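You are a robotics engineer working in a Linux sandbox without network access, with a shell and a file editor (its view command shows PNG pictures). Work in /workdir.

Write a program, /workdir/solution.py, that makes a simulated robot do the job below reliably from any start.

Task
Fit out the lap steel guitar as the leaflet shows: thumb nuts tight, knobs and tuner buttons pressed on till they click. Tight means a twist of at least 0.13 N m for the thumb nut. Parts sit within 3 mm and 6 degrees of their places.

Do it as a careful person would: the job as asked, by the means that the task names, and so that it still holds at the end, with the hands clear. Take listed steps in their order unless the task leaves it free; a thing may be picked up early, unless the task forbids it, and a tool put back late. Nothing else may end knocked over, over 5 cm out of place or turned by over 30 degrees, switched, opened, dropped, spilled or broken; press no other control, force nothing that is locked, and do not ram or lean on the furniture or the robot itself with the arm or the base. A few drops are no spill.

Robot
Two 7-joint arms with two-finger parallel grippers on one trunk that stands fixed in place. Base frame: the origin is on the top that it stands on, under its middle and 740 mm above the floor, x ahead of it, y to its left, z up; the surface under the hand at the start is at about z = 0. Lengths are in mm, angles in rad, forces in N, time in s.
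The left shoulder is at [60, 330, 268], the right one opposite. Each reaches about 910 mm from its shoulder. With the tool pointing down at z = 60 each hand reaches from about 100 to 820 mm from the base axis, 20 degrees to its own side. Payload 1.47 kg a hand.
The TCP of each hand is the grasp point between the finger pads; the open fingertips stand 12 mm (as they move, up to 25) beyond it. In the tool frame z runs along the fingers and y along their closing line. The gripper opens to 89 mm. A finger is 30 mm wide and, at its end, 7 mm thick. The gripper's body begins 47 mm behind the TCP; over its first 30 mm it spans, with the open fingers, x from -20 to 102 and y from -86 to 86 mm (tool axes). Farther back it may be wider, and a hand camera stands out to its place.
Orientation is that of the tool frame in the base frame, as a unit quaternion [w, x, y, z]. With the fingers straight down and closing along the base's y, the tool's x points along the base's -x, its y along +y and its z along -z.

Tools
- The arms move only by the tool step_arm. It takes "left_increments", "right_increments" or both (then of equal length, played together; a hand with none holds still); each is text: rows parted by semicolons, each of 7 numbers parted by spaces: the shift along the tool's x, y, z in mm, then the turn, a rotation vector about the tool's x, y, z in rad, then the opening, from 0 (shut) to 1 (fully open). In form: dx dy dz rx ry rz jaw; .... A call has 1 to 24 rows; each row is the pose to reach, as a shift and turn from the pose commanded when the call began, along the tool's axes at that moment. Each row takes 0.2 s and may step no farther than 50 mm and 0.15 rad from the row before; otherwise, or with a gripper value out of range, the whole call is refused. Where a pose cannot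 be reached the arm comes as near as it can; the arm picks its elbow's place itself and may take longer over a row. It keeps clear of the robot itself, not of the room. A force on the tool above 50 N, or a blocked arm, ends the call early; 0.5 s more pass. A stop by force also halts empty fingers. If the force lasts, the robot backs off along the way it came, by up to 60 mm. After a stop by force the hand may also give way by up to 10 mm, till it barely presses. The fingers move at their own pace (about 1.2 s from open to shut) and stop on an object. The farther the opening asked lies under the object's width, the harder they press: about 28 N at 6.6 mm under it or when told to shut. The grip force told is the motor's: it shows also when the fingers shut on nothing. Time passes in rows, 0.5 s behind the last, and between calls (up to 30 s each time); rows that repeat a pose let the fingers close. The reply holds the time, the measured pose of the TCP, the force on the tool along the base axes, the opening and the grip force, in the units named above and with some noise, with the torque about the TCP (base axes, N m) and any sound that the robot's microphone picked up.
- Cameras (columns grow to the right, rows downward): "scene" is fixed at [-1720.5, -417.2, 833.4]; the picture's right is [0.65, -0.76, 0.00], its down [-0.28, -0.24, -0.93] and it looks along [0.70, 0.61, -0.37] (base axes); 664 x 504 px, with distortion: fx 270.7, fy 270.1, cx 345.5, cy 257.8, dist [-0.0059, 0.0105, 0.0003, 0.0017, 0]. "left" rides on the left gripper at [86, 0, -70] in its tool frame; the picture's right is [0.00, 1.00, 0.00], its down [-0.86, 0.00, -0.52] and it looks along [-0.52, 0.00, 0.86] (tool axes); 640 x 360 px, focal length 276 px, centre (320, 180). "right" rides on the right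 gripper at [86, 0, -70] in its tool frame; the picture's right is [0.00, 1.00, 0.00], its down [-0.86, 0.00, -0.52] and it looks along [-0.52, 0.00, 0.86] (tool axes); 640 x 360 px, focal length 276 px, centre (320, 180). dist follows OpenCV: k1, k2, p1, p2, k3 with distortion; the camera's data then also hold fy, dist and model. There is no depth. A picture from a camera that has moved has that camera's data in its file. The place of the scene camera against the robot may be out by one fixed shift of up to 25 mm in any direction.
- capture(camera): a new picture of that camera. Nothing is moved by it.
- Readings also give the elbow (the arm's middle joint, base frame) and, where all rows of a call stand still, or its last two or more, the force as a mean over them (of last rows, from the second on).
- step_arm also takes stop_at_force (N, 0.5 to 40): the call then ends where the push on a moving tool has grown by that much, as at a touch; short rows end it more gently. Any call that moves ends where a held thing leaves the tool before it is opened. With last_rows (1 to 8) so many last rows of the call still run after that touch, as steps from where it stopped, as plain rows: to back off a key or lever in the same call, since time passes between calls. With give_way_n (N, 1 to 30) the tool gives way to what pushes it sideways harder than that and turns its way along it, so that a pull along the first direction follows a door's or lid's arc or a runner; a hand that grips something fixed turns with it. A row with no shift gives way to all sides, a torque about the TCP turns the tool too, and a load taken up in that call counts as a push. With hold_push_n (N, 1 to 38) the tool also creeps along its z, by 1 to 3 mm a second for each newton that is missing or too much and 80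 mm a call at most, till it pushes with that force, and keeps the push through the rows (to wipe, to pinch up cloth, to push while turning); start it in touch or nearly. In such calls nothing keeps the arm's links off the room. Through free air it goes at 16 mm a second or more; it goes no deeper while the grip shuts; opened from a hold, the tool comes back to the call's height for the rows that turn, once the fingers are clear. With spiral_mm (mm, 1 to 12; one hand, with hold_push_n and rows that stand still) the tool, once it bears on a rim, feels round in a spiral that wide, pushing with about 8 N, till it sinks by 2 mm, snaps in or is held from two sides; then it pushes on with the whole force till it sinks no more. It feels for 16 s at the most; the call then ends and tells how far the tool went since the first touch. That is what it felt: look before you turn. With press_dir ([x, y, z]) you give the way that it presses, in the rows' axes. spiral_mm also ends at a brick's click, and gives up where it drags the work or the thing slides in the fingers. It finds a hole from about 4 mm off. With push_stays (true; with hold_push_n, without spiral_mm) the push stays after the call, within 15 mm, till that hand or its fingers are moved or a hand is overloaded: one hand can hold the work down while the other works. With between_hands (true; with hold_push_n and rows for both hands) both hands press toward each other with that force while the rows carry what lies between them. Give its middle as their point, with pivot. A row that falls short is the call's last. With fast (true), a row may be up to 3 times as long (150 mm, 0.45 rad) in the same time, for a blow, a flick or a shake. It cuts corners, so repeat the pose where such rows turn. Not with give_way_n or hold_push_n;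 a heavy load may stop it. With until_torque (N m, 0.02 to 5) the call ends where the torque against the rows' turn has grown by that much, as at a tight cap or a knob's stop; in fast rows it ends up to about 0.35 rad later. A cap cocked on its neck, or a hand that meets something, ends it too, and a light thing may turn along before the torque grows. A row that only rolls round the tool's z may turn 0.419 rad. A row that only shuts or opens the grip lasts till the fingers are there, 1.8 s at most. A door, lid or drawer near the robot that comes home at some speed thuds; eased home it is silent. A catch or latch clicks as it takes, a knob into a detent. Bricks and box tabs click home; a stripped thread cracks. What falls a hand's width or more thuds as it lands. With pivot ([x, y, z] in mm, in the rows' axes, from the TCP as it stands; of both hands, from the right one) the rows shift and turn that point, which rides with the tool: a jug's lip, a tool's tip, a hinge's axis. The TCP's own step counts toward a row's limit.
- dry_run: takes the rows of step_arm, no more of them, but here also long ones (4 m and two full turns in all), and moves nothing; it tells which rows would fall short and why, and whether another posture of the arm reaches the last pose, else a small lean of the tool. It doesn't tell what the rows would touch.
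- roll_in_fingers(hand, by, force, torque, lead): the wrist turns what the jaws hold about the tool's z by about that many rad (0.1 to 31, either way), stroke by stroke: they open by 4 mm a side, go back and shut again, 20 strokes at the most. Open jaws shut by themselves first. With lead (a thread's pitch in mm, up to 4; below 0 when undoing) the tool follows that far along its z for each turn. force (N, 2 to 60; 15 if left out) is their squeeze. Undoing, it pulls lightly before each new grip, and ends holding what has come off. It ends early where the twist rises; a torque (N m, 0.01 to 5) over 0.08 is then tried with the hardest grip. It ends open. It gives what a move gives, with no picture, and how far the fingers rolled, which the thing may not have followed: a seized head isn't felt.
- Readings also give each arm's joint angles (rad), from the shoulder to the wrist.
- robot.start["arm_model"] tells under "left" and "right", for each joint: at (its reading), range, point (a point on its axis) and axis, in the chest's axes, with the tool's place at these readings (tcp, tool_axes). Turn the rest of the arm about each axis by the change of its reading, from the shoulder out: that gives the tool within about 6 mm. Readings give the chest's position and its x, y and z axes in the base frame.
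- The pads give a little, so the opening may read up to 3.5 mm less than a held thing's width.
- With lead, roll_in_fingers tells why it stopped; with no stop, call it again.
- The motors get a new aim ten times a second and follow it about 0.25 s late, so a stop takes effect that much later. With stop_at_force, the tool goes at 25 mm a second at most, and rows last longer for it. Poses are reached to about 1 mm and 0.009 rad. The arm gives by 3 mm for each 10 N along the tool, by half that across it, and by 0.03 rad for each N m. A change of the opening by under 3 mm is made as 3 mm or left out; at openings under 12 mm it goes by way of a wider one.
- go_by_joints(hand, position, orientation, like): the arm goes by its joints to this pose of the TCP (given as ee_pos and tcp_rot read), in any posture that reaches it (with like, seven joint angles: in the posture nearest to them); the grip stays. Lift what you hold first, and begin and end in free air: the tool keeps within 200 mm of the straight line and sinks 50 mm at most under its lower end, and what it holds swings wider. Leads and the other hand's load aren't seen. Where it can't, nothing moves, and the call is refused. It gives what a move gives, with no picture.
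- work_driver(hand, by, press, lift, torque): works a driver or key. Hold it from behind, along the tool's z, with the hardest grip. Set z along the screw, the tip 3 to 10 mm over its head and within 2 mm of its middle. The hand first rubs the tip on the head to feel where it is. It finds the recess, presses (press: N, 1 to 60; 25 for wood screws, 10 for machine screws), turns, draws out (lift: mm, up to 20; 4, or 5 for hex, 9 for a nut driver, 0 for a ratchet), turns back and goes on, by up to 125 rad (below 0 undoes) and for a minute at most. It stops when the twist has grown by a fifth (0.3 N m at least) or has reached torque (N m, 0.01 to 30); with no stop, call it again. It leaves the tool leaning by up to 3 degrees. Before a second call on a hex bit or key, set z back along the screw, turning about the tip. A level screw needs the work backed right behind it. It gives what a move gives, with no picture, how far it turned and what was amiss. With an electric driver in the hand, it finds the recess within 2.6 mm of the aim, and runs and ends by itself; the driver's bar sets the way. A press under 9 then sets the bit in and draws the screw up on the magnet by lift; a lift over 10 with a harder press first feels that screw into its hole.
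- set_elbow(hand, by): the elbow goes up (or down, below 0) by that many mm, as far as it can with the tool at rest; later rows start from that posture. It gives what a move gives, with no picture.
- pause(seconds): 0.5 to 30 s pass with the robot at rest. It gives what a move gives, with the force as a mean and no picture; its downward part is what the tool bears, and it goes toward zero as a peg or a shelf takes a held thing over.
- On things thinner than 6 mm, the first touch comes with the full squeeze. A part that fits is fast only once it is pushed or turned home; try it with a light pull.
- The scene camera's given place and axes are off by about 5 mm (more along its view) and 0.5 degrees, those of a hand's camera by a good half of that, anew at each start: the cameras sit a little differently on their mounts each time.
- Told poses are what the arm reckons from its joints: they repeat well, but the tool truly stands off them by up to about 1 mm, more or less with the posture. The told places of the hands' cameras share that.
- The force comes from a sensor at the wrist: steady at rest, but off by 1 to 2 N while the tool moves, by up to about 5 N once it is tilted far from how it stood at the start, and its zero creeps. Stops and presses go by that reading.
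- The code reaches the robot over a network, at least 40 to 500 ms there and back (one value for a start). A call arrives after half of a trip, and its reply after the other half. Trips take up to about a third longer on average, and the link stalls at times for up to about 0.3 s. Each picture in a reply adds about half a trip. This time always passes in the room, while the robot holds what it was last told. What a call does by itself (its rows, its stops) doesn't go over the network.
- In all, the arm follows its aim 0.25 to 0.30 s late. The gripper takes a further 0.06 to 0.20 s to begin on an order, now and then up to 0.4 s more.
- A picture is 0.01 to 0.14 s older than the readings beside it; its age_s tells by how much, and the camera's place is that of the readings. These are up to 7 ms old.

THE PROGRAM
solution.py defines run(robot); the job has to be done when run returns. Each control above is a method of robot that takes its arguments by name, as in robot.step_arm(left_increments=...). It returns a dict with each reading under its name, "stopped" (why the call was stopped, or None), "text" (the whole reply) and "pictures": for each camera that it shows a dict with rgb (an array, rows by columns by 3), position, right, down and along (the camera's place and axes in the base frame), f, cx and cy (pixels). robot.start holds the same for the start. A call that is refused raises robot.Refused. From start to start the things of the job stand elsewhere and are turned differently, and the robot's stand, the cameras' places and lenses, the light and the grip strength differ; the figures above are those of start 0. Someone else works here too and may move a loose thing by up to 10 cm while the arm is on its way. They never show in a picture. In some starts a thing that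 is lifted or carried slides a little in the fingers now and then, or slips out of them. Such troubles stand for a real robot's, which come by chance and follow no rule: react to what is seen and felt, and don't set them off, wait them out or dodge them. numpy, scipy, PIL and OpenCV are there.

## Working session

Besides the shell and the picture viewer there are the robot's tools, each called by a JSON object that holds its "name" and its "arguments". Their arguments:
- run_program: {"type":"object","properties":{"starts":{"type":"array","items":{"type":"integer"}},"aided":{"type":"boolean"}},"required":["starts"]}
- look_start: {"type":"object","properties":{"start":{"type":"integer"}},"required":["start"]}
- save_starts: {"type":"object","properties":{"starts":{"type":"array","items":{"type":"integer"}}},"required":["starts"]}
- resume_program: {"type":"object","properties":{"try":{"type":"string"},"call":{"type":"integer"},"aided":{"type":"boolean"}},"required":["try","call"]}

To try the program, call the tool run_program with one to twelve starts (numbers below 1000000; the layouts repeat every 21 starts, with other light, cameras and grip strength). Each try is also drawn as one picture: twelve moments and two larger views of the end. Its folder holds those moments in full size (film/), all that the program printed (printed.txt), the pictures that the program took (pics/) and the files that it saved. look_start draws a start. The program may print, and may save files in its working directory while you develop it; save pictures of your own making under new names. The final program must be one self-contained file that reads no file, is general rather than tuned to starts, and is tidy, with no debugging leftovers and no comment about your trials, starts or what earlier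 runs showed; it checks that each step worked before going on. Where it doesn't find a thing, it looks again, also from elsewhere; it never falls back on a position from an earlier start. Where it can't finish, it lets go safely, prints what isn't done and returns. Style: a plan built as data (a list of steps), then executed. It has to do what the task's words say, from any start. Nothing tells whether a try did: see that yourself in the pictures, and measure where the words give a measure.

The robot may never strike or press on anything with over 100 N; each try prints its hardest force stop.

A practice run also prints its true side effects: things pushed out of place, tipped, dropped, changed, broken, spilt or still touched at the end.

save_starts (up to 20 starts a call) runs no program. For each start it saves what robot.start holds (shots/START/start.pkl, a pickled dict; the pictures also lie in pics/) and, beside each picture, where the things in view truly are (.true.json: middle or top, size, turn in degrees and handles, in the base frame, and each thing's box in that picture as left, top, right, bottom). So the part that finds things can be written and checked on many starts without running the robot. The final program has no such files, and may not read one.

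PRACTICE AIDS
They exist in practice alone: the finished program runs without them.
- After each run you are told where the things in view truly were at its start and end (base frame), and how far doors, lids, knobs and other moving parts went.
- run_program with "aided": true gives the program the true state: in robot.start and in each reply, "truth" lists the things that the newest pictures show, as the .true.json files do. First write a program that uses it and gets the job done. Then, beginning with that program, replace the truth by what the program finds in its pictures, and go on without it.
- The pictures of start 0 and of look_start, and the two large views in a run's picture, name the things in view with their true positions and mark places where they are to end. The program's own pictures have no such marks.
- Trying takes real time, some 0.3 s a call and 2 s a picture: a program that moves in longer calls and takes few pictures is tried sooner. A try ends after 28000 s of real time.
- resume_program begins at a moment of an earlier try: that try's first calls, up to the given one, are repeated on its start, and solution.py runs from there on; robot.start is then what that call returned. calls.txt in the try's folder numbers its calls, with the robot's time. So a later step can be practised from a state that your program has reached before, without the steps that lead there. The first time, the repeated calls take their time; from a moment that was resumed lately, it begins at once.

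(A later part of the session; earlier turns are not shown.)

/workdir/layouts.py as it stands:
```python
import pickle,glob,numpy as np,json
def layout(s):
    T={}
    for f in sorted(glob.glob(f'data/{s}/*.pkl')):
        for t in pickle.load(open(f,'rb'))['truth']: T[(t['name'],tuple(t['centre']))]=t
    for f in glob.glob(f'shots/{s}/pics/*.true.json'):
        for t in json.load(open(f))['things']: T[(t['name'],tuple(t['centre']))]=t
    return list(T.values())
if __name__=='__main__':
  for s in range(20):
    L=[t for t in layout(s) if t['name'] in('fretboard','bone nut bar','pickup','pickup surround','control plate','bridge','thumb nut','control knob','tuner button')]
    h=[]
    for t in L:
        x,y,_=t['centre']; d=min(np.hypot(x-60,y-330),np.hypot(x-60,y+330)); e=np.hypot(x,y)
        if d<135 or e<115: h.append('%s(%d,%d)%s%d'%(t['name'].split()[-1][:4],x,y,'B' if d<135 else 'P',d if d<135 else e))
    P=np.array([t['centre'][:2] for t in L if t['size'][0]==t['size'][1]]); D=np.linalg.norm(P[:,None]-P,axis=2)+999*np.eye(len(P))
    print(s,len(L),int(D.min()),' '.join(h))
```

```bash
cd /workdir; cat src/d_arm.py src/e_planner.py
```

```text
# -------------------------------------------------------------------------------------------------------- arms

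STIFFNESS = 2.3  # N for each mm that the tool is commanded into a surface below it
CLEAR_HEIGHT = 76.0  # what travels, fingers or part, stays this high: above all that stands on the body


class Trouble(Exception):
    """Something went wrong in a way that a fresh look and another try may mend."""


class Chain:
    """The joints of one arm, as the robot describes them at the start."""

    def __init__(self, start, side):
        model = start["arm_model"][side]
        chest = frame(np.array(start["chest axes"]).T, start["chest position"])
        self.sign = 1 if side == "right" else -1
        self.zero, (self.low, self.high) = np.array(model["at"]), np.array(model["range"]).T
        self.points, self.axes = apply(chest, model["point"]), np.array(model["axis"]) @ chest[:3, :3].T
        self.tool = chest @ frame(Rotation.from_matrix(np.array(model["tool_axes"]).T).as_matrix(), model["tcp"])
        self.shoulder = self.points[0]

    def forward(self, joints):
        """The tool's pose, and for each joint a point on its axis and the axis."""
        T, points, axes = np.eye(4), [], []
        turns = Rotation.from_rotvec(self.axes * (joints - self.zero)[:, None]).as_matrix()
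        for point, axis, turn in zip(self.points, self.axes, turns):
            points.append(T[:3, :3] @ point + T[:3, 3])
            axes.append(T[:3, :3] @ axis)
            T = T @ frame(turn, point - turn @ point)
        return T @ self.tool, np.array(points), np.array(axes)

    def posture(self, tool):
        """Elbow-up joint angles (rad) for a tool pose, with the elbow swung aside only if need be; or None."""
        wrist = apply(tool, [0, 0, -247]) - self.shoulder
        if not 160 < np.linalg.norm(wrist) < 700:
            return None
        bearing = self.sign * math.atan2(wrist[1], wrist[0])
        roll = bearing - self.sign * math.radians(yaw_of(tool))
        for swing in (0, 0.25, -0.25, 0.45, -0.45):
            joints = self.solve(tool, np.array([bearing - 0.8 * swing, -0.2, swing, 2.2, 0, 1.1, roll]))
            if joints is not None and (joints > self.low + 0.08).all() and (joints < self.high - 0.03).all():
                return joints
        return None

    def solve(self, tool, joints):
        for _ in range(20):
            T, points, axes = self.forward(joints)
            error = np.r_[(tool[:3, 3] - T[:3, 3]) / 300, rotation_rad(tool @ inverse(T))]
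            if np.abs(error).max() < 1e-3:
                joints[6] = (joints[6] + np.pi) % (2 * np.pi) - np.pi
                return joints
            rates = np.vstack([np.cross(axes, T[:3, 3] - points).T / 300, axes.T]) * [1, 1, 0, 1, 1, 1, 1]
            step = rates.T @ np.linalg.solve(rates @ rates.T + 1e-3 * np.eye(6), error)
            joints = joints + step * min(1, 0.5 / np.abs(step).max())
        return None


class Arm:
    """One arm with its hand and camera. Moves are given in the base frame, and start from the measured pose."""

    def __init__(self, robot, side):
        self.robot, self.side, self.chain = robot, side, Chain(robot.start, side)
        self.outward = -self.chain.sign
        self.mount, self.table_colour = CAMERA, None
        self.camera_bias, self.bias_samples = np.zeros(3), []
        self.load, self.parked, self.clicked = None, False, False
        self.read(robot.start)
        self.jaw = self.opening

    def read(self, reply):
        w, x, y, z = reply[f"{self.side}_tcp_rot"]
        self.pose = frame(Rotation.from_quat([x, y, z, w]).as_matrix(), reply[f"{self.side}_ee_pos"])
        self.joints = np.array(reply[f"{self.side}_joint angles"], float)
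        self.opening = float(reply[f"{self.side}_opening"])
        self.force = np.array(reply[f"{self.side}_wrist_force"], float)
        self.time = reply["time"]

    def call(self, control, **arguments):
        try:
            reply = getattr(self.robot, control)(**arguments)
        except self.robot.Refused as refusal:
            raise Trouble(f"{control} was refused: {refusal}") from None
        if reply.get(f"{self.side}_ee_pos") is not None:
            self.read(reply)
        sounds = " ".join(row for row in reply["text"].splitlines() if row.startswith("heard"))
        self.clicked = self.clicked or "snap" in sounds or "click" in sounds
        return reply

    def rows(self, poses):
        steps = [inverse(self.pose) @ T for T in poses]
        text = ";".join(" ".join(f"{v:.4f}" for v in (*T[:3, 3], *rotation_rad(T), self.jaw / FULL_OPENING))
                        for T in steps)
        return {f"{self.side}_increments": text}

    def follow(self, poses, **options):
        """Runs through the poses. Tells whether it got to the end without a stop."""
        reply = self.call("step_arm", **self.rows(poses[:24]), **options)
        if "out of reach" in reply["text"]:
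            raise Trouble("a pose was out of reach")
        return not reply["stopped"] and (len(poses) <= 24 or self.follow(poses[24:], **options))

    def move(self, goal, step=30.0, **options):
        return self.follow(straight(self.pose, goal, step), **options)

    def shift(self, by, step=30.0, **options):
        return self.move(shifted(self.pose, by), step, **options)

    def rise(self, way, height=CLEAR_HEIGHT):
        """Backs away along the given direction till the fingers and their load are at the height."""
        lowest = apply(self.pose, self.outline())[:, 2].min()
        if lowest < height - 2 and not self.shift(way * (height - lowest) / way[2], 20):
            raise Trouble("the hand was stopped on its way up")

    def outline(self):
        """Points on the fingers and on their load, in the tool frame."""
        load = [apply(inverse(self.load.hold), self.load.part.shape.skin[::5])] if self.load else []
        return np.vstack([finger_skin(round(self.opening))[::3], *load])

    def mirrored(self, x, y, z, heading, lean):
        """This hand's counterpart to a pose of the left hand."""
        return tool_pose(x, self.outward * y, z, self.outward * heading, lean)

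    def reaches(self, goal):
        return "every row" in self.call("dry_run", **self.rows(straight(self.pose, goal, 12.0)[-24:]))["text"]

    def set_jaw(self, opening):
        opening = min(opening, FULL_OPENING)
        if abs(opening - self.jaw) > 1:
            self.jaw = opening
            self.follow([self.pose])

    def go(self, goal, joints):
        x, y, z, w = Rotation.from_matrix(goal[:3, :3]).as_quat().tolist()
        reply = self.call("go_by_joints", hand=self.side, position=goal[:3, 3].tolist(), orientation=[w, x, y, z],
                          like=joints.tolist())
        if reply["stopped"]:
            raise Trouble(f"a move was stopped: {reply['stopped']}")

    def look(self):
        view = View(self, self.call("capture", camera=self.side)["pictures"][self.side])
        self.bias_samples.append(view.told[:3, 3] - self.pose[:3, 3])
        self.camera_bias = np.median(self.bias_samples[:7], 0)
        self.pose = view.tool
        return view


def straight(start, goal, step):
    """Poses on the straight way from start to goal, at most `step` mm and 0.14 rad apart."""
    change = np.r_[goal[:3, 3] - start[:3, 3], rotation_rad(goal @ inverse(start))]
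    count = max(1, math.ceil(np.linalg.norm(change[:3]) / step), math.ceil(np.linalg.norm(change[3:]) / 0.14))
    return [nudged(start, change * (i + 1) / count, start[:3, 3]) for i in range(count)]


# ---------------------------------------------------------------------------------------------------- planning

NO_WAY = math.inf


@dataclass(eq=False)
class Part:
    shape: Shape
    pose: np.ndarray

    @property
    def solids(self):
        return placed(self.pose, self.shape.solids)


@dataclass(eq=False)
class Grip:
    arm: Arm
    part: Part
    hold: np.ndarray  # the tool's pose in the part's frame
    width: float
    lean: float
    cost: float
    opening: float = 0.0

    @property
    def tool(self):
        return self.part.pose @ self.hold

    @property
    def way(self):
        """The direction in which the hand backs away; a leaning hand has to come in from its side."""
        return pose(yaw=yaw_of(self.tool), pitch=1.4 * self.lean)[:3, 2]

    @property
    def start(self):
        """The pose from which the hand sets in."""
        lowest = apply(self.tool, finger_skin(round(self.opening)))[:, 2].min()
        return shifted(self.tool, self.way * max(CLEAR_HEIGHT - lowest, 30) / self.way[2])


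def alike(shape, T):
    """All the poses in which the shape is the same as at T."""
    return [T @ pose(yaw=yaw) for yaw in range(0, 360, shape.repeat or 15)]


def above(T, hold):
    """The tool's pose that keeps a held part clear above the pose T."""
    return shifted(T, UP * max(CLEAR_HEIGHT - T[2, 3], 15)) @ hold


def possible_grips(arm, part):
    shape = part.shape
    length, width, height = shape.size
    if shape.round:
        sides = [(turn, width, 0, 0) for turn in range(0, 360, 15)]
    else:
        sides = [(turn, width, share * length, abs(share) * length / 5)
                 for turn in (0, 180) for share in (0, 0.1, -0.1, 0.2, -0.2, 0.3, -0.3)]
        sides += [(turn, length, 0, 4) for turn in (90, 270) if length < FULL_OPENING - 4]
    for turn, span, offset, cost in sides:
        for lean in (0, 15, 25, 35) if shape.round else (0, 10, -10, 20, -20, 30):
            corner = FINGER_HALF_WIDTH * math.sin(math.radians(abs(lean)))
            if shape.round:
                tips = pose(z=max(shape.grip_height, corner + 1), yaw=turn)
            else:
                tips = pose(offset, 0, shape.grip_height + corner, turn) @ pose(x=-6 * np.sign(lean))
            hold = tips @ tool_pose(0, 0, 0, 0, lean) @ pose(z=-fingertip(span))
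            yield Grip(arm, part, hold, span, lean, cost + abs(lean) * (0.1 if shape.round else 0.2 + 2 / height))


def posture_cost(arm, tool):
    joints = arm.chain.posture(tool)
    if joints is None:
        return NO_WAY
    points = arm.chain.forward(joints)[1]
    forearm = np.linspace(points[3], points[5], 8)
    if clearance(ROBOT[np.abs(ROBOT[:, 10] - points[0, 1]) > 100], forearm[2:], 60) < 55:
        return NO_WAY
    reach = np.linalg.norm(points[5] - points[0])
    return 6 * abs(joints[2]) + 0.5 * abs(joints[6]) + 4 * max(0, abs(joints[6]) - 2.5) + max(0, reach - 450) / 40


def room_cost(tool, start, opening, obstacles):
    """How tight it gets for the hand on the straight way from `start` to `tool`."""
    fingers, palm = apply(tool, finger_skin(round(opening))), apply(tool, PALM_SKIN)
    beside = obstacles[tops(obstacles) > fingers[:, 2].min() - 0.3]
    back, room = start[:3, 3] - tool[:3, 3], 8.0
    for share in (0, 0.1, 0.25, 0.5, 1):
        room = min(room, clearance(beside, fingers + share * back, 8), clearance(ROBOT, fingers + share * back, 13) - 5,
                   clearance(joined(obstacles, TABLE), palm + share * back, 13) - 5)
        if room < 1.2:
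            return NO_WAY
    return 0.15 * (8 - room) ** 2


def pick_cost(grip, obstacles):
    """The cost of taking the part with this grip. Sets the grip's opening to the best one."""
    grip.opening = min(grip.width + 16, FULL_OPENING)
    cost = posture_cost(grip.arm, grip.tool)
    if cost == NO_WAY:
        return cost
    start = grip.start
    cost += 0.5 * posture_cost(grip.arm, start)
    cost += 5 * hidden(obstacles, top_layer(grip.part.shape, grip.part.pose), (start @ CAMERA)[:3, 3]).mean()
    options = [(room_cost(grip.tool, start, opening, obstacles) + extra, opening)
               for opening, extra in ((grip.opening, 0), (min(grip.width + 9, FULL_OPENING), 2))]
    extra, grip.opening = min(options)
    return cost + extra


def placing(grip, poses, obstacles):
    """The cost of the best of the poses for the part to be set down in, and that pose."""
    options = sorted((posture_cost(grip.arm, T @ grip.hold), i) for i, T in enumerate(poses))
    best = NO_WAY, None
    for cost, i in options:
        if cost >= best[0]:
            break
        start = above(poses[i], grip.hold)
        cost += room_cost(poses[i] @ grip.hold, start, min(grip.width + 8, FULL_OPENING), obstacles)
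        if cost < best[0] and grip.arm.chain.posture(start) is not None:
            best = cost, poses[i]
    return best


def best_grip(grips, seat, obstacles, detour):
    """The cheapest of the grips on one part, and the pose in which it takes the part to its seat.

    The pose is None if the part has to be set down and taken anew first, which costs `detour` more.
    """
    best, seatings = (NO_WAY, None, None), {}
    for grip in sorted(grips, key=lambda g: g.cost):
        if grip.cost >= best[0]:
            break
        shape = grip.part.shape
        kind = grip.arm if shape.round else grip
        if shape.round and grip.lean:
            onward, goal = NO_WAY, None
        else:
            if kind not in seatings:
                seatings[kind] = (*placing(grip, alike(shape, seat), obstacles), grip.hold)
            onward, goal, hold = seatings[kind]
            goal = goal if goal is None else goal @ hold @ inverse(grip.hold)
        if onward > detour:
            onward, goal = detour, None
        if grip.cost + onward < best[0]:
            cost = grip.cost + onward + pick_cost(grip, obstacles)
            best = (cost, grip, goal) if cost < best[0] else best
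    return best


def free_spot(grip, arms, seat, obstacles, area):
    """A pose on the table where this grip can leave the part, and from which a hand can take it to its seat."""
    shape = grip.part.shape
    spots = [pose(x, y, 0, yaw) for x in np.arange(area[0], area[2], 25) for y in np.arange(area[1], area[3], 25)
             for yaw in ([0] if shape.round else range(0, 360, 45))]
    spine = np.linspace(-0.5, 0.5, 5)[:, None] * [shape.size[0] - shape.size[1], 0, 0] + [0, 0, 5]

    def dislike(spot):
        room = distances(obstacles, apply(spot, spine)).min() - shape.size[1] / 2
        cramped = sum(max(240 - math.dist(spot[:2, 3], arm.chain.shoulder[:2]), 0) for arm in arms)
        way = math.dist(spot[:2, 3], grip.part.pose[:2, 3]) + math.dist(spot[:2, 3], seat[:2, 3])
        return NO_WAY if room < 10 else way + 40 * max(40 - room, 0) + 10 * cramped

    best, tried = (NO_WAY, None), 0
    for rank, i in sorted((dislike(spot), i) for i, spot in enumerate(spots))[:400]:
        if rank == NO_WAY or best[0] < 5 + tried / 2 or tried > 80:
            break
        cost, goal = placing(grip, alike(shape, spots[i]) if shape.round else [spots[i]], obstacles)
        if cost < best[0]:
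            upright = [g for arm in arms for g in possible_grips(arm, Part(shape, goal)) if g.cost < 0.5]
            cost += best_grip(upright, seat, obstacles, NO_WAY)[0]
            best, tried = (cost, goal) if cost < best[0] else best, tried + 1
    return best[1]


def route(arm, goal, obstacles):
    """Stops, as (pose, joint angles), that bring the hand and its load to the goal without touching anything."""
    points = np.vstack([arm.outline(), PALM_SKIN[::2]])
    front = arm.mirrored(320, 220, 220, 0, 0)
    ends = min(clearance(obstacles, apply(T, points)) for T in (arm.pose, goal))
    for rises in ((), (0, 45), (45, 0), (45, 45), (110, 110), (45, None, 45), (110, None, 110)):
        bases = (arm.pose, front, goal) if None in rises else (arm.pose, goal)
        stops = [T if rise is None else shifted(T, rise * UP) for T, rise in zip(bases, rises) if rise != 0] + [goal]
        postures = [arm.chain.posture(T) for T in stops]
        if any(joints is None for joints in postures):
            continue
        path = [joints for a, b in zip([arm.joints] + postures, postures)
                for joints in np.linspace(a, b, 3 + int(np.abs(b - a).max() / 0.07))[1:-1]]
        if all(clearance(obstacles, apply(arm.chain.forward(joints)[0], points)) > min(7, ends - 2) for joints in path):
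            return list(zip(stops, postures))
    raise Trouble("there is no clear way for the hand")
```

```bash
cd /workdir; cat src/f_job.py
```

```text
# -------------------------------------------------------------------------------------------------------- plan


@dataclass(eq=False)
class Step:
    shape: Shape
    seat: np.ndarray  # the part's final pose on the body
    entry: float  # how far above its seat the part first meets what it goes onto
    rest: float = 0.0  # how far above its seat it stays until it is fastened
    fasten: str = None
    needs: Shape = None

    def __str__(self):
        return f"the {self.shape.name} at ({self.seat[0, 3]:.0f}, {self.seat[1, 3]:.0f}) on the body"


PLAN = [
    Step(FRETBOARD, pose(0, 32.5, 40, 90), entry=6),
    Step(NUT_BAR, pose(0, 245, 32), entry=8),
    Step(PICKUP, pose(0, -273, 26), entry=14),
    Step(PLATE, pose(64, -247, 40, 90), entry=16),
    Step(SURROUND, pose(0, -273, 40), entry=15, needs=PICKUP),
    Step(BRIDGE, pose(0, -337, 40), entry=20),
    *[Step(THUMB_NUT, pose(x, y, 52), entry=8, rest=6.5, fasten="screw", needs=BRIDGE) for x, y in STUDS],
    *[Step(KNOB, pose(x, y, 45), entry=11, rest=0.6, fasten="press", needs=PLATE) for x, y in POTS],
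    *[Step(BUTTON, pose(x, y, 49), entry=11, rest=1.2, fasten="press") for x, y in TUNERS],
]

# Viewpoints are (x, y, z, heading, lean) of the left hand; the right hand takes their mirror images.
PARKING = (260, 540, 260, 40, 0)
VIEWPOINTS = [[(290, y, 230, 0, -10) for y in (450, 300, 150, 0)],
              [(350, 520, 210, 30, 0), (340, 370, 200, -25, -10), (330, 220, 200, 25, -5), (300, 70, 200, -25, 0)],
              [(380, 480, 300, 0, -20), (400, 260, 300, 0, -15), (390, 40, 300, -20, -20)]]
SEARCH_ORDER = [FRETBOARD, SURROUND, PICKUP, BRIDGE, PLATE, NUT_BAR, KNOB, THUMB_NUT, BUTTON]
TABLE_AREA, RELAY_AREA = (0, -640, 620, 660), (100, -400, 340, 400)
ATTEMPTS = 4
TIME_LIMIT = 3600.0  # s
TIGHT_TORQUE, THREAD_PITCH = 0.2, 1.0  # N m, mm
HARDEST_PRESS = 40.0


# ------------------------------------------------------------------------------------------------------- bench


def offset(a, b):
    """How far two poses are apart: in mm, and in degrees."""
    return np.linalg.norm(a[:3, 3] - b[:3, 3]), math.degrees(np.linalg.norm(rotation_rad(inverse(a) @ b)))


def around(T, reach):
    return (*(T[:2, 3] - reach), *(T[:2, 3] + reach))


def locate_twice(shape, guess, view, others, narrow, wide, axes=np.eye(3)):
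    """The sighting close to the guess, unless one farther off fits clearly better."""
    close = locate(shape, guess, [view], others, narrow, axes)
    far = locate(shape, locate(shape, guess, [view], others, wide, axes).pose, [view], others, narrow, axes)
    return far if far.fit > close.fit + 0.07 and far.share > 0.6 * close.share else close


class Bench:
    """What is known about the things on the table. It is kept up to date from the pictures."""

    def __init__(self):
        self.body, self.backdrop, self.scenery = None, joined(), joined()
        self.loose, self.fitted = [], {}

    def things(self, without=None):
        """The solids of all that stands on the table or on the body."""
        parts = [self.body, *self.loose, *self.fitted.values()]
        return joined(ROBOT, self.scenery, *[part.solids for part in parts if part not in (None, without)])

    def obstacles(self, without=None):
        return joined(self.things(without), self.backdrop)

    def missing(self, shape):
        wanted = sum(step.shape is shape and step not in self.fitted for step in PLAN)
        return wanted - sum(part.shape is shape for part in self.loose)

    def find_body(self, views, others):
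        guesses = patches(BODY, pose(), views, [view.uncovered(others) for view in views], (100, -700, 760, 700), 2)
        sightings = [locate(BODY, guess, views, others, [8, 8, 0.02, 0.01, 0.01, 1.2]) for guess in guesses]
        sightings = [locate(BODY, s.pose, views, others, [2, 2, 0.02, 0.01, 0.01, 0.3]) for s in sightings]
        return max(sightings, key=lambda s: s.fit * min(s.share, 1), default=Sighting(pose()))

    def find_scenery(self, views):
        facing = self.body.pose if self.body.pose[0, 0] > 0 else self.body.pose @ pose(yaw=180)
        self.backdrop = placed(facing, BACKDROP)
        for shape in BYSTANDERS:
            for sighting in find(shape, views, self.things(), (100, -760, 620, 760), [pose()]):
                self.scenery = joined(self.scenery, placed(sighting.pose, shape.solids))

    def find_parts(self, views, shapes):
        for shape in shapes:
            count = self.missing(shape)
            for sighting in find(shape, views, self.things(), TABLE_AREA, rests_of(shape), count) if count > 0 else []:
                self.loose.append(Part(shape, sighting.pose))
                if sighting.pose[2, 3] > 6 and shape.stand is not None:
                    self.scenery = joined(self.scenery, placed(shifted(sighting.pose, -12 * UP), shape.stand))

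    def follow_loose(self, part, view):
        """Corrects the poses of a loose part and its neighbours from a near view. Forgets the part if it is gone."""
        for other in self.loose:
            if other is not part and math.dist(other.pose[:2, 3], part.pose[:2, 3]) < 90:
                sighting = locate(other.shape, other.pose, [view], self.things(other), lying_spread(other.shape, 1))
                other.pose = sighting.pose if sighting.score > 0.55 else other.pose
        shape, others = part.shape, self.things(part)
        in_view = len(view.visible(moved(part.pose, shape.edges), others)) > 0.45 * shape.edges_in_view
        found = find(shape, [view], others, around(part.pose, 130), rests_of(shape), 2, [part.pose])
        poses = [T for sighting in found for T in alike(shape, sighting.pose)]
        nearest = min(poses, key=lambda T: sum(offset(T, part.pose)), default=None)
        if nearest is not None and (in_view or offset(nearest, part.pose)[0] < 15):
            part.pose = nearest
        elif in_view:
            self.loose.remove(part)

    def follow_held(self, grip, view):
        """Corrects how a part sits in the fingers, where it may have slid or turned."""
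        part, tool = grip.part, view.tool
        sighting = locate_twice(part.shape, tool @ inverse(grip.hold), view, joined(), [0.7, 0.3, 0.4, 0.2, 0.7, 0.3],
                                [5, 0.3, 5, 0.2, 7, 0.3], tool[:3, :3])
        part.pose = sighting.pose
        grip.hold = inverse(part.pose) @ tool

    def follow_body(self, view):
        """Corrects the pose of the body, and with it those of the parts on it."""
        others = self.things(self.body)
        sighting = locate_twice(BODY, self.body.pose, view, others, [1.2, 1.2, 0.3, 0.03, 0.03, 0.15],
                                [7, 7, 0.3, 0.03, 0.03, 1])
        if sighting.fit < 0.4:
            sighting = self.find_body([view], others)
        if sighting.fit < 0.4:
            raise Trouble("the body is not to be seen")
        guess = self.body.pose if offset(sighting.pose, self.body.pose)[0] < 3 else sighting.pose
        others = joined(others, *[swollen(part.solids, 3) for part in self.fitted.values()])
        sighting = locate(BODY_MARKS, guess, [view], others, [0.8, 0.8, 0.3, 0.03, 0.03, 0.1])
        level = pose(*sighting.pose[:3, 3], yaw_of(sighting.pose))
        for part in self.fitted.values():
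            part.pose = level @ inverse(self.body.pose) @ part.pose
        self.body.pose = level

    def in_place(self, step, view):
        """Whether the view shows the step's part where it was put."""
        part = self.fitted[step]
        sighting = locate(part.shape, part.pose, [view], self.things(part), [1, 1, 1, 1, 1, 0.7])
        away, turn = offset(sighting.pose, part.pose)
        return sighting.fit > 0.4 and away < 3 and turn < 5


def rests_of(shape):
    """The ways in which a shape may lie about."""
    return [pose()] if shape.stand is None else [pose(z=12), pose()]


# --------------------------------------------------------------------------------------------------------- job


class Job:
    """Carries out the steps of the plan. One arm works at a time while the other stays parked."""

    def __init__(self, robot):
        self.arms = [Arm(robot, side) for side in ("left", "right")]
        self.bench = Bench()
        self.grips, self.shunned = {}, []

    # ---- getting about

    def check_time(self):
        if max(arm.time for arm in self.arms) > TIME_LIMIT:
            raise Trouble("time is up")

    def travel(self, arm, goal):
        away, turn = offset(arm.pose, goal)
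        if away < 100 and turn < 4:
            if not arm.move(goal):
                raise Trouble("a move was stopped")
            return
        hands = [placed(other.pose, PALM) for other in self.arms if other is not arm]
        for stop in route(arm, goal, joined(self.bench.obstacles(arm.load and arm.load.part), *hands)):
            arm.go(*stop)

    def park(self, arm):
        if not arm.parked:
            self.travel(arm, arm.mirrored(*PARKING))
            arm.parked = True

    def bring(self, arm, goal):
        for other in self.arms:
            if other is not arm:
                self.park(other)
        arm.parked = False
        self.travel(arm, goal)

    def clear_out(self):
        """Parks both arms, in the order that works."""
        for arm in self.arms * 2:
            with suppress(Trouble):
                self.park(arm)

    # ---- looking

    def look_from(self, arm, poses):
        views = []
        arm.set_jaw(0)
        for T in poses:
            with suppress(Trouble):
                self.bring(arm, T)
                views.append(arm.look())
        return views

    def look_about(self, round_number, arms):
        viewpoints = VIEWPOINTS[round_number % len(VIEWPOINTS)]
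        return [view for arm in arms for view in self.look_from(arm, [arm.mirrored(*point) for point in viewpoints])]

    def survey(self, round_number):
        """Finds the body and the parts, and with the body's help how each camera sits on its hand."""
        bench = self.bench = Bench()
        self.clear_out()
        views = self.look_about(round_number, self.arms)
        for arm in self.arms:
            arm.table_colour = table_colour([view for view in views if view.arm is arm])
        sighting = bench.find_body(views, ROBOT)
        if sighting.fit < 0.2:
            raise Trouble("the body was not found")
        bench.body = Part(BODY, sighting.pose)
        bench.find_scenery(views)

        ends, near = sorted(apply(sighting.pose, [[15, -290, 125], [0, 325, 125]]).tolist(), key=lambda p: p[1]), []
        for arm, end in zip(self.arms[::-1], ends):
            near += self.look_from(arm, [tool_pose(*end, heading) for heading in (-70, 0, 70)])
        for doubt in (3.5, 1):
            bench.body.pose = calibrate(BODY, bench.body.pose, near + views, ROBOT, doubt)
        fits = [locate(BODY, bench.body.pose, [view], ROBOT, [0.5, 0.5, 0.3, 0.03, 0.03, 0.05]).fit for view in near]
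        if sum(fit > 0.45 for fit in fits) < 5:
            raise Trouble("the views of the body do not agree")
        bench.find_parts(views, SEARCH_ORDER)
        if any(bench.missing(shape) for shape in SEARCH_ORDER):
            bench.find_parts(views + self.look_about(round_number + 1, self.arms), SEARCH_ORDER)

    def search(self, shape):
        """Looks for parts of a shape from ever new places, till there is one."""
        for round_number in range(len(VIEWPOINTS)):
            for arm in sorted(self.arms, key=lambda arm: arm.parked):
                if any(part.shape is shape for part in self.bench.loose):
                    return
                self.bench.find_parts(self.look_about(round_number, [arm]), SEARCH_ORDER)
        if not any(part.shape is shape for part in self.bench.loose):
            raise Trouble(f"no {shape.name} was found")

    # ---- taking

    def choose(self, step):
        """The best grip on a part for the step, and its pose on the body; None if it has to be regripped first."""
        self.search(step.shape)
        bench, options = self.bench, []
        for part in bench.loose:
            if part.shape is step.shape:
                grips = [grip for arm in self.arms for grip in possible_grips(arm, part)]
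                for grip in grips:
                    grip.cost += 2.5 * grip.arm.parked
                    grip.cost += sum(8 for arm, T in self.shunned if arm is grip.arm and max(offset(T, grip.tool)) < 22)
                options.append(best_grip(grips, bench.body.pose @ step.seat, bench.obstacles(part),
                                         12 if step.shape.round else 25))
        _, grip, goal = min(options, key=lambda option: option[0])
        if grip is None:
            raise Trouble(f"there is no room to grip the {step.shape.name}")
        return grip, goal if goal is None else inverse(bench.body.pose) @ goal

    def still_there(self, grip, leeway):
        """Looks at the part. Tells whether it lies within the leeway (mm and degrees) of where it was."""
        before = grip.part.pose
        self.bench.follow_loose(grip.part, grip.arm.look())
        return grip.part in self.bench.loose and max(offset(before, grip.part.pose)) < leeway

    def take(self, grip):
        """Picks a part up. Tells False, with the hand clear, if the part does not lie where it was thought to."""
        arm, part = grip.arm, grip.part
        self.bring(arm, grip.start)
        arm.set_jaw(grip.opening)
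        if not self.still_there(grip, 4) or pick_cost(grip, self.bench.obstacles(part)) == NO_WAY:
            return False
        arm.set_jaw(grip.opening)
        arm.move(grip.start)
        if not arm.reaches(grip.tool):
            raise Trouble("the part is out of reach")
        if not arm.move(grip.tool, 5, stop_at_force=5):
            if offset(arm.pose, grip.tool)[0] > 2.5:
                raise Trouble("the fingers met something on the way down")
            arm.shift(0.7 * UP)
        if not self.still_there(grip, 2.5):
            arm.rise(grip.way)
            return False

        arm.set_jaw(0)
        if not -4.5 < arm.opening - grip.width < 1.5:
            arm.set_jaw(grip.opening)
            raise Trouble("the fingers did not close on the part")
        x, _, z = (inverse(grip.tool) @ arm.pose)[:3, 3]
        grip.hold = grip.hold @ pose(x, 0, z)
        arm.load = grip
        arm.rise(grip.way)
        return True

    def fetch(self, step):
        """Gets a part for the step into a hand that can bring it to its seat."""
        for _ in range(6):
            self.check_time()
            grip, seat = self.choose(step)
            self.shunned.append((grip.arm, grip.tool))
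            if self.take(grip):
                if seat is not None:
                    return grip, seat
                self.set_aside(grip, step)
        raise Trouble(f"the {step.shape.name} could not be got into a good grip")

    # ---- setting down

    def lower(self, grip, T, entry, rest=0.0):
        """Lowers a held part toward the pose T till it bears on something. Tells how far above its rest it stays."""
        arm = grip.arm
        near = shifted(T, (entry + 3) * UP) @ grip.hold
        arm.move(above(T, grip.hold))
        if arm.move(near, 5, stop_at_force=4) and offset(arm.pose, near)[0] > 0.3:
            arm.move(near)
        for force in (3, 8, 13):
            arm.move(shifted(T, (rest - 6) * UP) @ grip.hold, 1.5, stop_at_force=force)
            gap = (arm.pose @ inverse(grip.hold))[2, 3] - T[2, 3] - rest
            if gap < 1.2 or (force > 3 and gap + rest > entry - 1):
                break
        return gap

    def let_go(self, grip):
        arm = grip.arm
        grip.part.pose, arm.load = arm.pose @ inverse(grip.hold), None
        arm.set_jaw(grip.width + 8)
        arm.rise(grip.way, CLEAR_HEIGHT + 8)

    def set_aside(self, grip, step):
        """Puts a held part down on a free spot of the table."""
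        bench, arm, part = self.bench, grip.arm, grip.part
        bench.follow_held(grip, arm.look())
        spot = free_spot(grip, self.arms, bench.body.pose @ step.seat, bench.obstacles(part), RELAY_AREA)
        if spot is None:
            raise Trouble("there is no free spot on the table")
        self.bring(arm, above(spot, grip.hold))
        if self.lower(grip, spot, entry=3) > 3:
            raise Trouble("the part met something on its way down to the table")
        self.let_go(grip)
        part.pose = pose(*part.pose[:2, 3], 0, yaw_of(part.pose))

    def line_up(self, grip, seat):
        """Brings a held part over its seat. A long part hides the body, and is held to one side for the look."""
        bench, arm = self.bench, grip.arm
        aside = [-75 * (grip.part.shape.size[0] > 200), 0, 0]
        for _ in range(4):
            outlook = shifted(above(bench.body.pose @ seat, grip.hold), aside)
            self.bring(arm, outlook)
            view = arm.look()
            bench.follow_held(grip, view)
            bench.follow_body(view)
            if max(offset(outlook, shifted(above(bench.body.pose @ seat, grip.hold), aside))) < 5:
                return
        raise Trouble("the part and its seat do not keep still")

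    def set_in(self, step, grip, seat):
        bench, arm = self.bench, grip.arm
        arm.clicked = False
        for attempt in range(4):
            self.line_up(grip, seat)
            T = bench.body.pose @ seat
            gap = self.lower(grip, T, step.entry, step.rest)
            if gap > 1.2 and attempt:
                arm.follow([arm.pose] * 2, hold_push_n=8, spiral_mm=3)
                gap = (arm.pose @ inverse(grip.hold))[2, 3] - T[2, 3] - step.rest
            if self.start_thread(grip) if step.fasten == "screw" else gap < 1.2:
                break
            arm.rise(UP)
        else:
            raise Trouble(f"the {step.shape.name} does not go onto its seat")
        self.let_go(grip)
        bench.loose.remove(grip.part)
        grip.part.pose = shifted(T, step.rest * UP)
        bench.fitted[step], self.grips[step] = grip.part, grip
        self.check(step)

    def check(self, step):
        """Looks whether the step's part is where it was put, from a second place too. If not, it counts as lost."""
        bench, arm = self.bench, self.grips[step].arm
        for turn in (0, 40, -80):
            if turn:
                self.bring(arm, shifted(arm.pose, 15 * UP) @ pose(yaw=turn))
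            view = arm.look()
            with suppress(Trouble):
                bench.follow_body(view)
            if bench.in_place(step, view):
                return
        del bench.fitted[step]
        raise Trouble(f"the {step.shape.name} is not in its place")

    # ---- fastening

    def start_thread(self, grip):
        """Turns a held nut a little way onto its stud. Tells whether it then withstands a light pull."""
        arm = grip.arm
        nut = arm.pose @ inverse(grip.hold)
        arm.follow([nut @ pose(yaw=-turn) @ grip.hold for turn in range(8, 137, 8)], hold_push_n=3)
        return not arm.shift(5 * UP, 0.8, stop_at_force=3)

    def over(self, step, tips, opening):
        """Brings the hand over a fitted part. Gives the pose with the fingertips `tips` mm above the part's seat."""
        arm, part = self.grips[step].arm, self.bench.fitted[step]
        heading = yaw_of(part.pose @ self.grips[step].hold)
        x, y, z = (self.bench.body.pose @ step.seat)[:3, 3]
        self.bring(arm, tool_pose(x, y, CLEAR_HEIGHT + 8 + fingertip(opening), heading))
        arm.set_jaw(opening)
        return arm, tool_pose(x, y, z + tips + fingertip(opening), heading)

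    def screw(self, step):
        arm, T = self.over(step, step.rest + step.shape.grip_height, step.shape.size[0] + 8)
        for _ in range(6):
            if not arm.move(frame(arm.pose[:3, :3], T[:3, 3]), 5, stop_at_force=5):
                raise Trouble("the fingers met something on the way to the nut")
            reply = arm.call("roll_in_fingers", hand=arm.side, by=31, force=15, torque=TIGHT_TORQUE, lead=THREAD_PITCH / 2)
            arm.jaw = arm.opening
            if reply["stopped"]:
                break
            T[2, 3] = max(T[2, 3] - 3, step.seat[2, 3] + 9 + fingertip(arm.opening))
        arm.rise(UP, CLEAR_HEIGHT + 8)
        if "twist" not in (reply["stopped"] or ""):
            self.check(step)
            raise Trouble("the nut did not come tight")

    def press(self, step):
        """Presses on top of a part with shut fingers till it clicks, and takes off any sideways push meanwhile."""
        arm, T = self.over(step, step.shape.size[2], 0)
        if arm.clicked:
            return
        unloaded, pushed = arm.force, np.zeros(3)
        if arm.move(shifted(T, -5 * UP), 2, stop_at_force=3) or arm.pose[2, 3] - T[2, 3] > step.rest + 3:
            raise Trouble("the top of the part is not where it should be")
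        for _ in range(12):
            force = arm.force - unloaded
            if arm.clicked or force[2] > HARDEST_PRESS:
                break
            push = np.r_[0.25 * force[:2], -min(7, HARDEST_PRESS + 3 - force[2]) / STIFFNESS]
            arm.shift(push)
            pushed += push
        arm.shift(5 * UP - pushed, 8)
        arm.rise(UP, CLEAR_HEIGHT + 8)
        if not arm.clicked:
            raise Trouble("no click was heard")

    # ---- the steps

    def carry_out(self, step):
        """Tells whether the step got done."""
        self.shunned = []
        for _ in range(ATTEMPTS):
            try:
                self.check_time()
                if step not in self.bench.fitted:
                    self.set_in(step, *self.fetch(step))
                if step.fasten:
                    getattr(self, step.fasten)(step)
                    self.bench.fitted[step].pose = self.bench.body.pose @ step.seat
                    self.check(step)
                return True
            except Trouble as trouble:
                print(f"Trouble with {step}: {trouble}.")
                self.recover(step)
        return False

    def recover(self, step):
        """Gets the hands up and empty."""
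        for arm in self.arms:
            grip = arm.load
            with suppress(Trouble):
                arm.rise(-arm.pose[:3, 2])
                if grip and arm.opening > grip.width - 4.5:
                    self.set_aside(grip, step)
                elif grip:
                    arm.load = None
                    self.bench.loose.remove(grip.part)

    def work(self):
        """Runs the plan, and gives the steps that are not done."""
        for round_number in range(len(VIEWPOINTS)):
            try:
                self.survey(round_number)
                break
            except Trouble as trouble:
                print(f"Trouble with the survey: {trouble}.")
        else:
            return PLAN
        undone = []
        for step in PLAN:
            if any(other.shape is step.needs for other in undone) or not self.carry_out(step):
                undone.append(step)
        return undone


def run(robot):
    job = Job(robot)
    undone = job.work()
    job.clear_out()
    print("\n".join(f"Not done: {step}." for step in undone) or "The guitar is fitted out.")
```

```bash
cd /workdir; cat dev.py; cat x_stat.py; cat off.py; ls runs | tail -20; pkill top; nproc
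```

```text
# ===== practice wrapper (never part of the final program) =====
import pickle as _pk, time as _tm, traceback as _tb, sys as _sys
np.set_printoptions(suppress=True, precision=2, linewidth=200)
_S = dict(n=0, t=0.0, pic=0, truth=[], job=None, t0=_tm.time())
class _Budget(BaseException): pass
def _log(*a): print('[%3d %6.1f]' % (_S['n'], _S['t']), *a, flush=True)
def _p(T): return '(%.1f %.1f %.1f y%.1f t%.1f)' % (*T[:3, 3], yaw_of(T), min(angle_between(T[:3, 2], UP), angle_between(T[:3, 2], -UP)))
def _err(shape, T):
    name = 'lap steel body' if shape is BODY else shape.name
    c = apply(T, [0, 0, 30] if shape is BODY else shape.middle); L = [t for t in _S['truth'] or [] if t['name'] == name]
    if not L: return ''
    t = min(L, key=lambda t: np.linalg.norm(c - t['centre']))
    return 'err%s tilt %s' % ((c - t['centre']).round(1), t['tilt'])
class _Bot:
    def __init__(s, r): s.r = r; s.start = r.start; s.Refused = r.Refused; _S['t'] = r.start['time']
    def __getattr__(s, name):
        def f(**kw):
            _S['n'] += 1
            if _S['n'] > 800 or _S['t'] > DEV_TIME: raise _Budget()
            try: r = getattr(s.r, name)(**kw)
            except s.Refused as e: _log('REFUSED', name, str(e)[:300]); _S['n'] -= 1; raise
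            if r.get('time'): _S['t'] = r['time']
            if r.get('pictures'): _S['truth'] = r.get('truth'); _S['last'] = r['pictures']
            x = ' | '.join(l for l in r['text'].split('\n') if not l.split(':')[0].startswith(('left_', 'right_', 'chest', 'time', 'stops so far')) and 'allow a turn' not in l and 'head pan' not in l and 'every row is in' not in l)
            if name != 'capture' and x.strip(' |') and not ('changed by as much' in x and len(x) < 220 and 'heard' not in x): _log('  ~', name, x[:400])
            return r
        return f
def _wrap(cls, name, show):
    g = getattr(cls, name)
    def f(self, *a, **k):
        c = _tm.process_time()
        try: out = g(self, *a, **k)
        except Trouble as e: _log('  !', name, e); raise
        m = show(self, out, *a, **k); c = _tm.process_time() - c
        if m is not None: _log(' ', name, m, '(cpu %.1f)' % c if c > 1.5 else '')
        return out
    setattr(cls, name, f)
def _look(arm, view):
    _S['pic'] += 1; b = _S['job'].bench; pic = _S['last'][arm.side]
    st = lambda p: (p.shape.name, p.pose)
    _pk.dump(dict(pic=pic, side=arm.side, opening=arm.opening, mount=arm.mount, bias=arm.camera_bias, table=arm.table_colour, truth=_S['truth'], n=_S['n'],
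                  body=b.body and b.body.pose, loose=[st(p) for p in b.loose], fitted=[st(p) for p in b.fitted.values()], scenery=b.scenery,
                  load=arm.load and (arm.load.part.shape.name, arm.load.hold)), open('v%03d.pkl' % _S['n'], 'wb'))
_wrap(Arm, 'look', _look)
_wrap(Arm, 'go', lambda arm, o, goal, q: None if np.abs(q - arm.joints).max() < .2 and offset(goal, arm.pose)[0] < 2 else '%s %s wanted %s got %s %s' % (arm.side, _p(goal), q, arm.joints, _p(arm.pose)))
_loc2 = locate_twice
def locate_twice(shape, guess, view, others, narrow, wide, axes=np.eye(3)):
    s = _loc2(shape, guess, view, others, narrow, wide, axes); m = shape.middle if shape is not BODY else apply(inverse(guess), view.tool[:3, 3] * [1, 1, 0] + [0, 0, 40])
    _log('    see', shape.name, 'fit %.2f share %.2f' % (s.fit, s.share), 'd', (apply(s.pose, m) - apply(guess, m)) @ axes, np.degrees(rotation_rad(s.pose @ inverse(guess))) @ axes, _err(shape, s.pose)); return s
_find = find
def find(shape, views, *a, **k):
    F = _find(shape, views, *a, **k)
    _log('    find', shape.name, len(views), ' ; '.join('%s %.2f(f%.2f s%.2f c%.2f) %s' % (_p(s.pose), s.score, s.fit, s.share, s.colour, _err(shape, s.pose)) for s in F)); return F
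def _inplace(b, ok, step, view):
    part = b.fitted[step]; s = locate(part.shape, part.pose, [view], b.things(part), [1, 1, 1, 1, 1, 0.7])
    return '%s fit %.2f share %.2f col %.2f d %s %.1fdeg %s' % (ok, s.fit, s.share, s.colour, s.pose[:3, 3] - part.pose[:3, 3], offset(s.pose, part.pose)[1], _err(part.shape, part.pose))
_wrap(Bench, 'in_place', _inplace)
_wrap(Bench, 'follow_body', lambda b, o, v: '%s %s' % (_p(b.body.pose), _err(BODY, b.body.pose)))
_wrap(Bench, 'find_body', lambda b, s, *a: '%s fit %.2f share %.2f %s' % (_p(s.pose), s.fit, s.share, _err(BODY, s.pose)))
_wrap(Job, 'survey', lambda j, o, *a: 'body %s %s mounts %s' % (_p(j.bench.body.pose), _err(BODY, j.bench.body.pose), [(inverse(CAMERA) @ a.mount)[:3, 3] for a in j.arms]))
_wrap(Job, 'choose', lambda j, o, step: '%s %s at %s tool %s lean %d w %d open %d %s' % (o[0].arm.side, step.shape.name, _p(o[0].part.pose), _p(o[0].tool), o[0].lean, o[0].width, o[0].opening, 'RELAY' if o[1] is None else ''))
_wrap(Job, 'take', lambda j, o, g: '%s opening %.1f' % (o, g.arm.opening))
_wrap(Job, 'lower', lambda j, gap, g, T, *a, **k: 'gap %.2f at %s off %s F %s%s' % (gap, _p(T), (g.arm.pose @ inverse(g.hold))[:2, 3] - T[:2, 3], g.arm.force, '  <<<<< HIGH' if gap > 1.2 else ''))
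_wrap(Job, 'start_thread', lambda j, o, g: '%s bottom %.1f F %s' % (o, (g.arm.pose @ inverse(g.hold))[2, 3], g.arm.force))
_wrap(Job, 'carry_out', lambda j, o, step: '%s %s  ======== real %.0f s' % (step, o, _tm.time() - _S['t0']))
_shift = Arm.shift
def _sh(arm, by, *a, **k):
    o = _shift(arm, by, *a, **k)
    if _sys._getframe(1).f_code.co_name == 'press' and arm.clicked and by[2] < 0: _log('      press', _p(arm.pose), arm.force)
    return o
Arm.shift = _sh
_init = Job.__init__
def _i(j, r): _init(j, r); _S['job'] = j
Job.__init__ = _i
_run = run
DEV_TIME = 1700
def run(robot):
    try: _run(_Bot(robot))
    except _Budget: print('BUDGET EXHAUSTED')
    _log('end; real %.0f s' % (_tm.time() - _S['t0']))
def _screw(self, step): self.bench.fitted[step].pose = self.bench.fitted[step].pose
def _carry(self, step, g=Job.carry_out):
    return g(self, step)
Job.screw = lambda self, step: None
_check = Job.check
def _chk(self, step):
    if step.fasten == 'screw' and _sys._getframe(1).f_code.co_name == 'carry_out':
        self.bench.fitted[step].pose = shifted(self.bench.fitted[step].pose, 4.5 * UP); return
    _check(self, step)
Job.check = _chk
_n = {}
def _search(self, shape):
    if any(p.shape is shape for p in self.bench.loose): return
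    _n[shape] = _n.get(shape, 0) + 1
    if _n[shape] < 3: self.bench.find_parts(self.look_about(0, sorted(self.arms, key=lambda a: a.parked)[_n[shape]-1:_n[shape]]), SEARCH_ORDER)
    if not any(p.shape is shape for p in self.bench.loose): raise Trouble('not found')
Job.search = _search
# offline helpers
import numpy as np,pickle,glob,time,os,sys
exec(''.join(open(f).read() for f in sorted(glob.glob('src/[a-f]_*.py'))))
np.set_printoptions(suppress=True,precision=2,linewidth=170)
from layouts import layout
SH={s.name:s for s in(FRETBOARD,SURROUND,PICKUP,BRIDGE,PLATE,NUT_BAR,KNOB,THUMB_NUT,BUTTON)}
CAL=pickle.load(open('cal.pkl','rb'))
class Stub:
    def __init__(s,side): s.side=side; s.opening=88.8; s.camera_bias=np.zeros(3); s.mount=CAMERA.copy(); s.table_colour=np.float32([.28,.38,4.77]); s.b=[]
def load(f,arms):
    d=pickle.load(open(f,'rb')); a=arms[d.get('side') or ('left' if 'L' in f.split('/')[-1] else 'right')]; a.opening=d.get('opening',88.8); v=View(a,d['pic']); v.d=d; v.name=f
    return v
def views_of(s,files):
    arms={k:Stub(k) for k in('left','right')}
    for k,a in arms.items(): a.mount,a.camera_bias,a.table_colour=CAL[s][1][k]
    return [load(f,arms) for f in files]
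def truepose(t):
    yaw=t['yaw']+(90 if t['size'][1]>t['size'][0] else 0)+(180 if t['name']=='fretboard' else 0)
    return pose(*t['centre'][:2],t['foot_top_z'][0],yaw)
def draw(v,items,S=3,others=joined()):
    im=cv2.resize(v.d['pic']['rgb'][:,:,::-1],None,fx=S,fy=S,interpolation=cv2.INTER_CUBIC); im=(255*(im/255)**.75).astype('u1')
    for sh,T in items:
        for u in v.project(v.visible(moved(T,sh.edges),others)[:,:3]): cv2.circle(im,tuple(np.int32((u+.5)*S)),int(S>1),(0,255,0),-1)
    return im
ALL={**SH,**{s.name:s for s in BYSTANDERS},'body':BODY}
def rv(run,n):
    """a saved view of a practice run, with the bench as it was"""
    d=pickle.load(open(glob.glob(f'runs/{run}*/v{n:03d}.pkl')[0],'rb')); a=Stub(d['side']); a.opening=d['opening']; a.mount=d['mount']; a.camera_bias=d['bias']; a.table_colour=d['table']
    v=View(a,d['pic']); v.d=d; b=v.b=Bench(); b.scenery=d['scenery']
    if d['body'] is not None: b.body=Part(BODY,d['body'])
    b.loose=[Part(ALL[n],T) for n,T in d['loose']]; b.fitted={i:Part(ALL[n],T) for i,(n,T) in enumerate(d['fitted'])}
    v.held=None
    if d['load']:
        T=v.tool@inverse(d['load'][1]); v.held=min((p for p in b.loose if p.shape.name==d['load'][0]),key=lambda p:np.linalg.norm(p.pose[:3,3]-T[:3,3])); v.held.pose=T
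    return v
def show(run,ns,out='v/m.png',S=1,cols=2,crop=None,marks=True):
    ims=[]
    for n in ns:
        v=rv(run,n); b=v.b; im=cv2.resize(v.d['pic']['rgb'][:,:,::-1],None,fx=S,fy=S,interpolation=cv2.INTER_CUBIC); im=(255*(im/255)**.75).astype('u1')
        if marks:
            for p in [b.body,*b.loose,*b.fitted.values()]:
                if p is not None:
                    for u in v.project(v.visible(moved(p.pose,p.shape.edges),b.things(p))[:,:3]): cv2.circle(im,tuple(np.int32((u+.5)*S)),int(S>1.5),(0,255,0),-1)
            m=cv2.resize(v.uncovered(joined()),None,fx=S,fy=S); im[cv2.Canny((m*255).astype('u1'),50,100)>0]=(0,0,255)
        if crop: im=im[int(crop[1]*S):int(crop[3]*S),int(crop[0]*S):int(crop[2]*S)]
        im=np.ascontiguousarray(im); cv2.putText(im,str(n),(3,14),0,.5,(0,255,255),1); ims.append(im)
    while len(ims)%cols: ims.append(ims[0]*0)
    cv2.imwrite(out,np.vstack([np.hstack(ims[i:i+cols]) for i in range(0,len(ims),cols)]))
012_start0
013_start0
014_start0
015_start0
016_start0
017_start0
018_start0
019_start0
020_start0
021_start0
022_start1
022_start2
023_start10
023_start3
023_start4
023_start5
023_start6
023_start7
023_start8
023_start9
2
```

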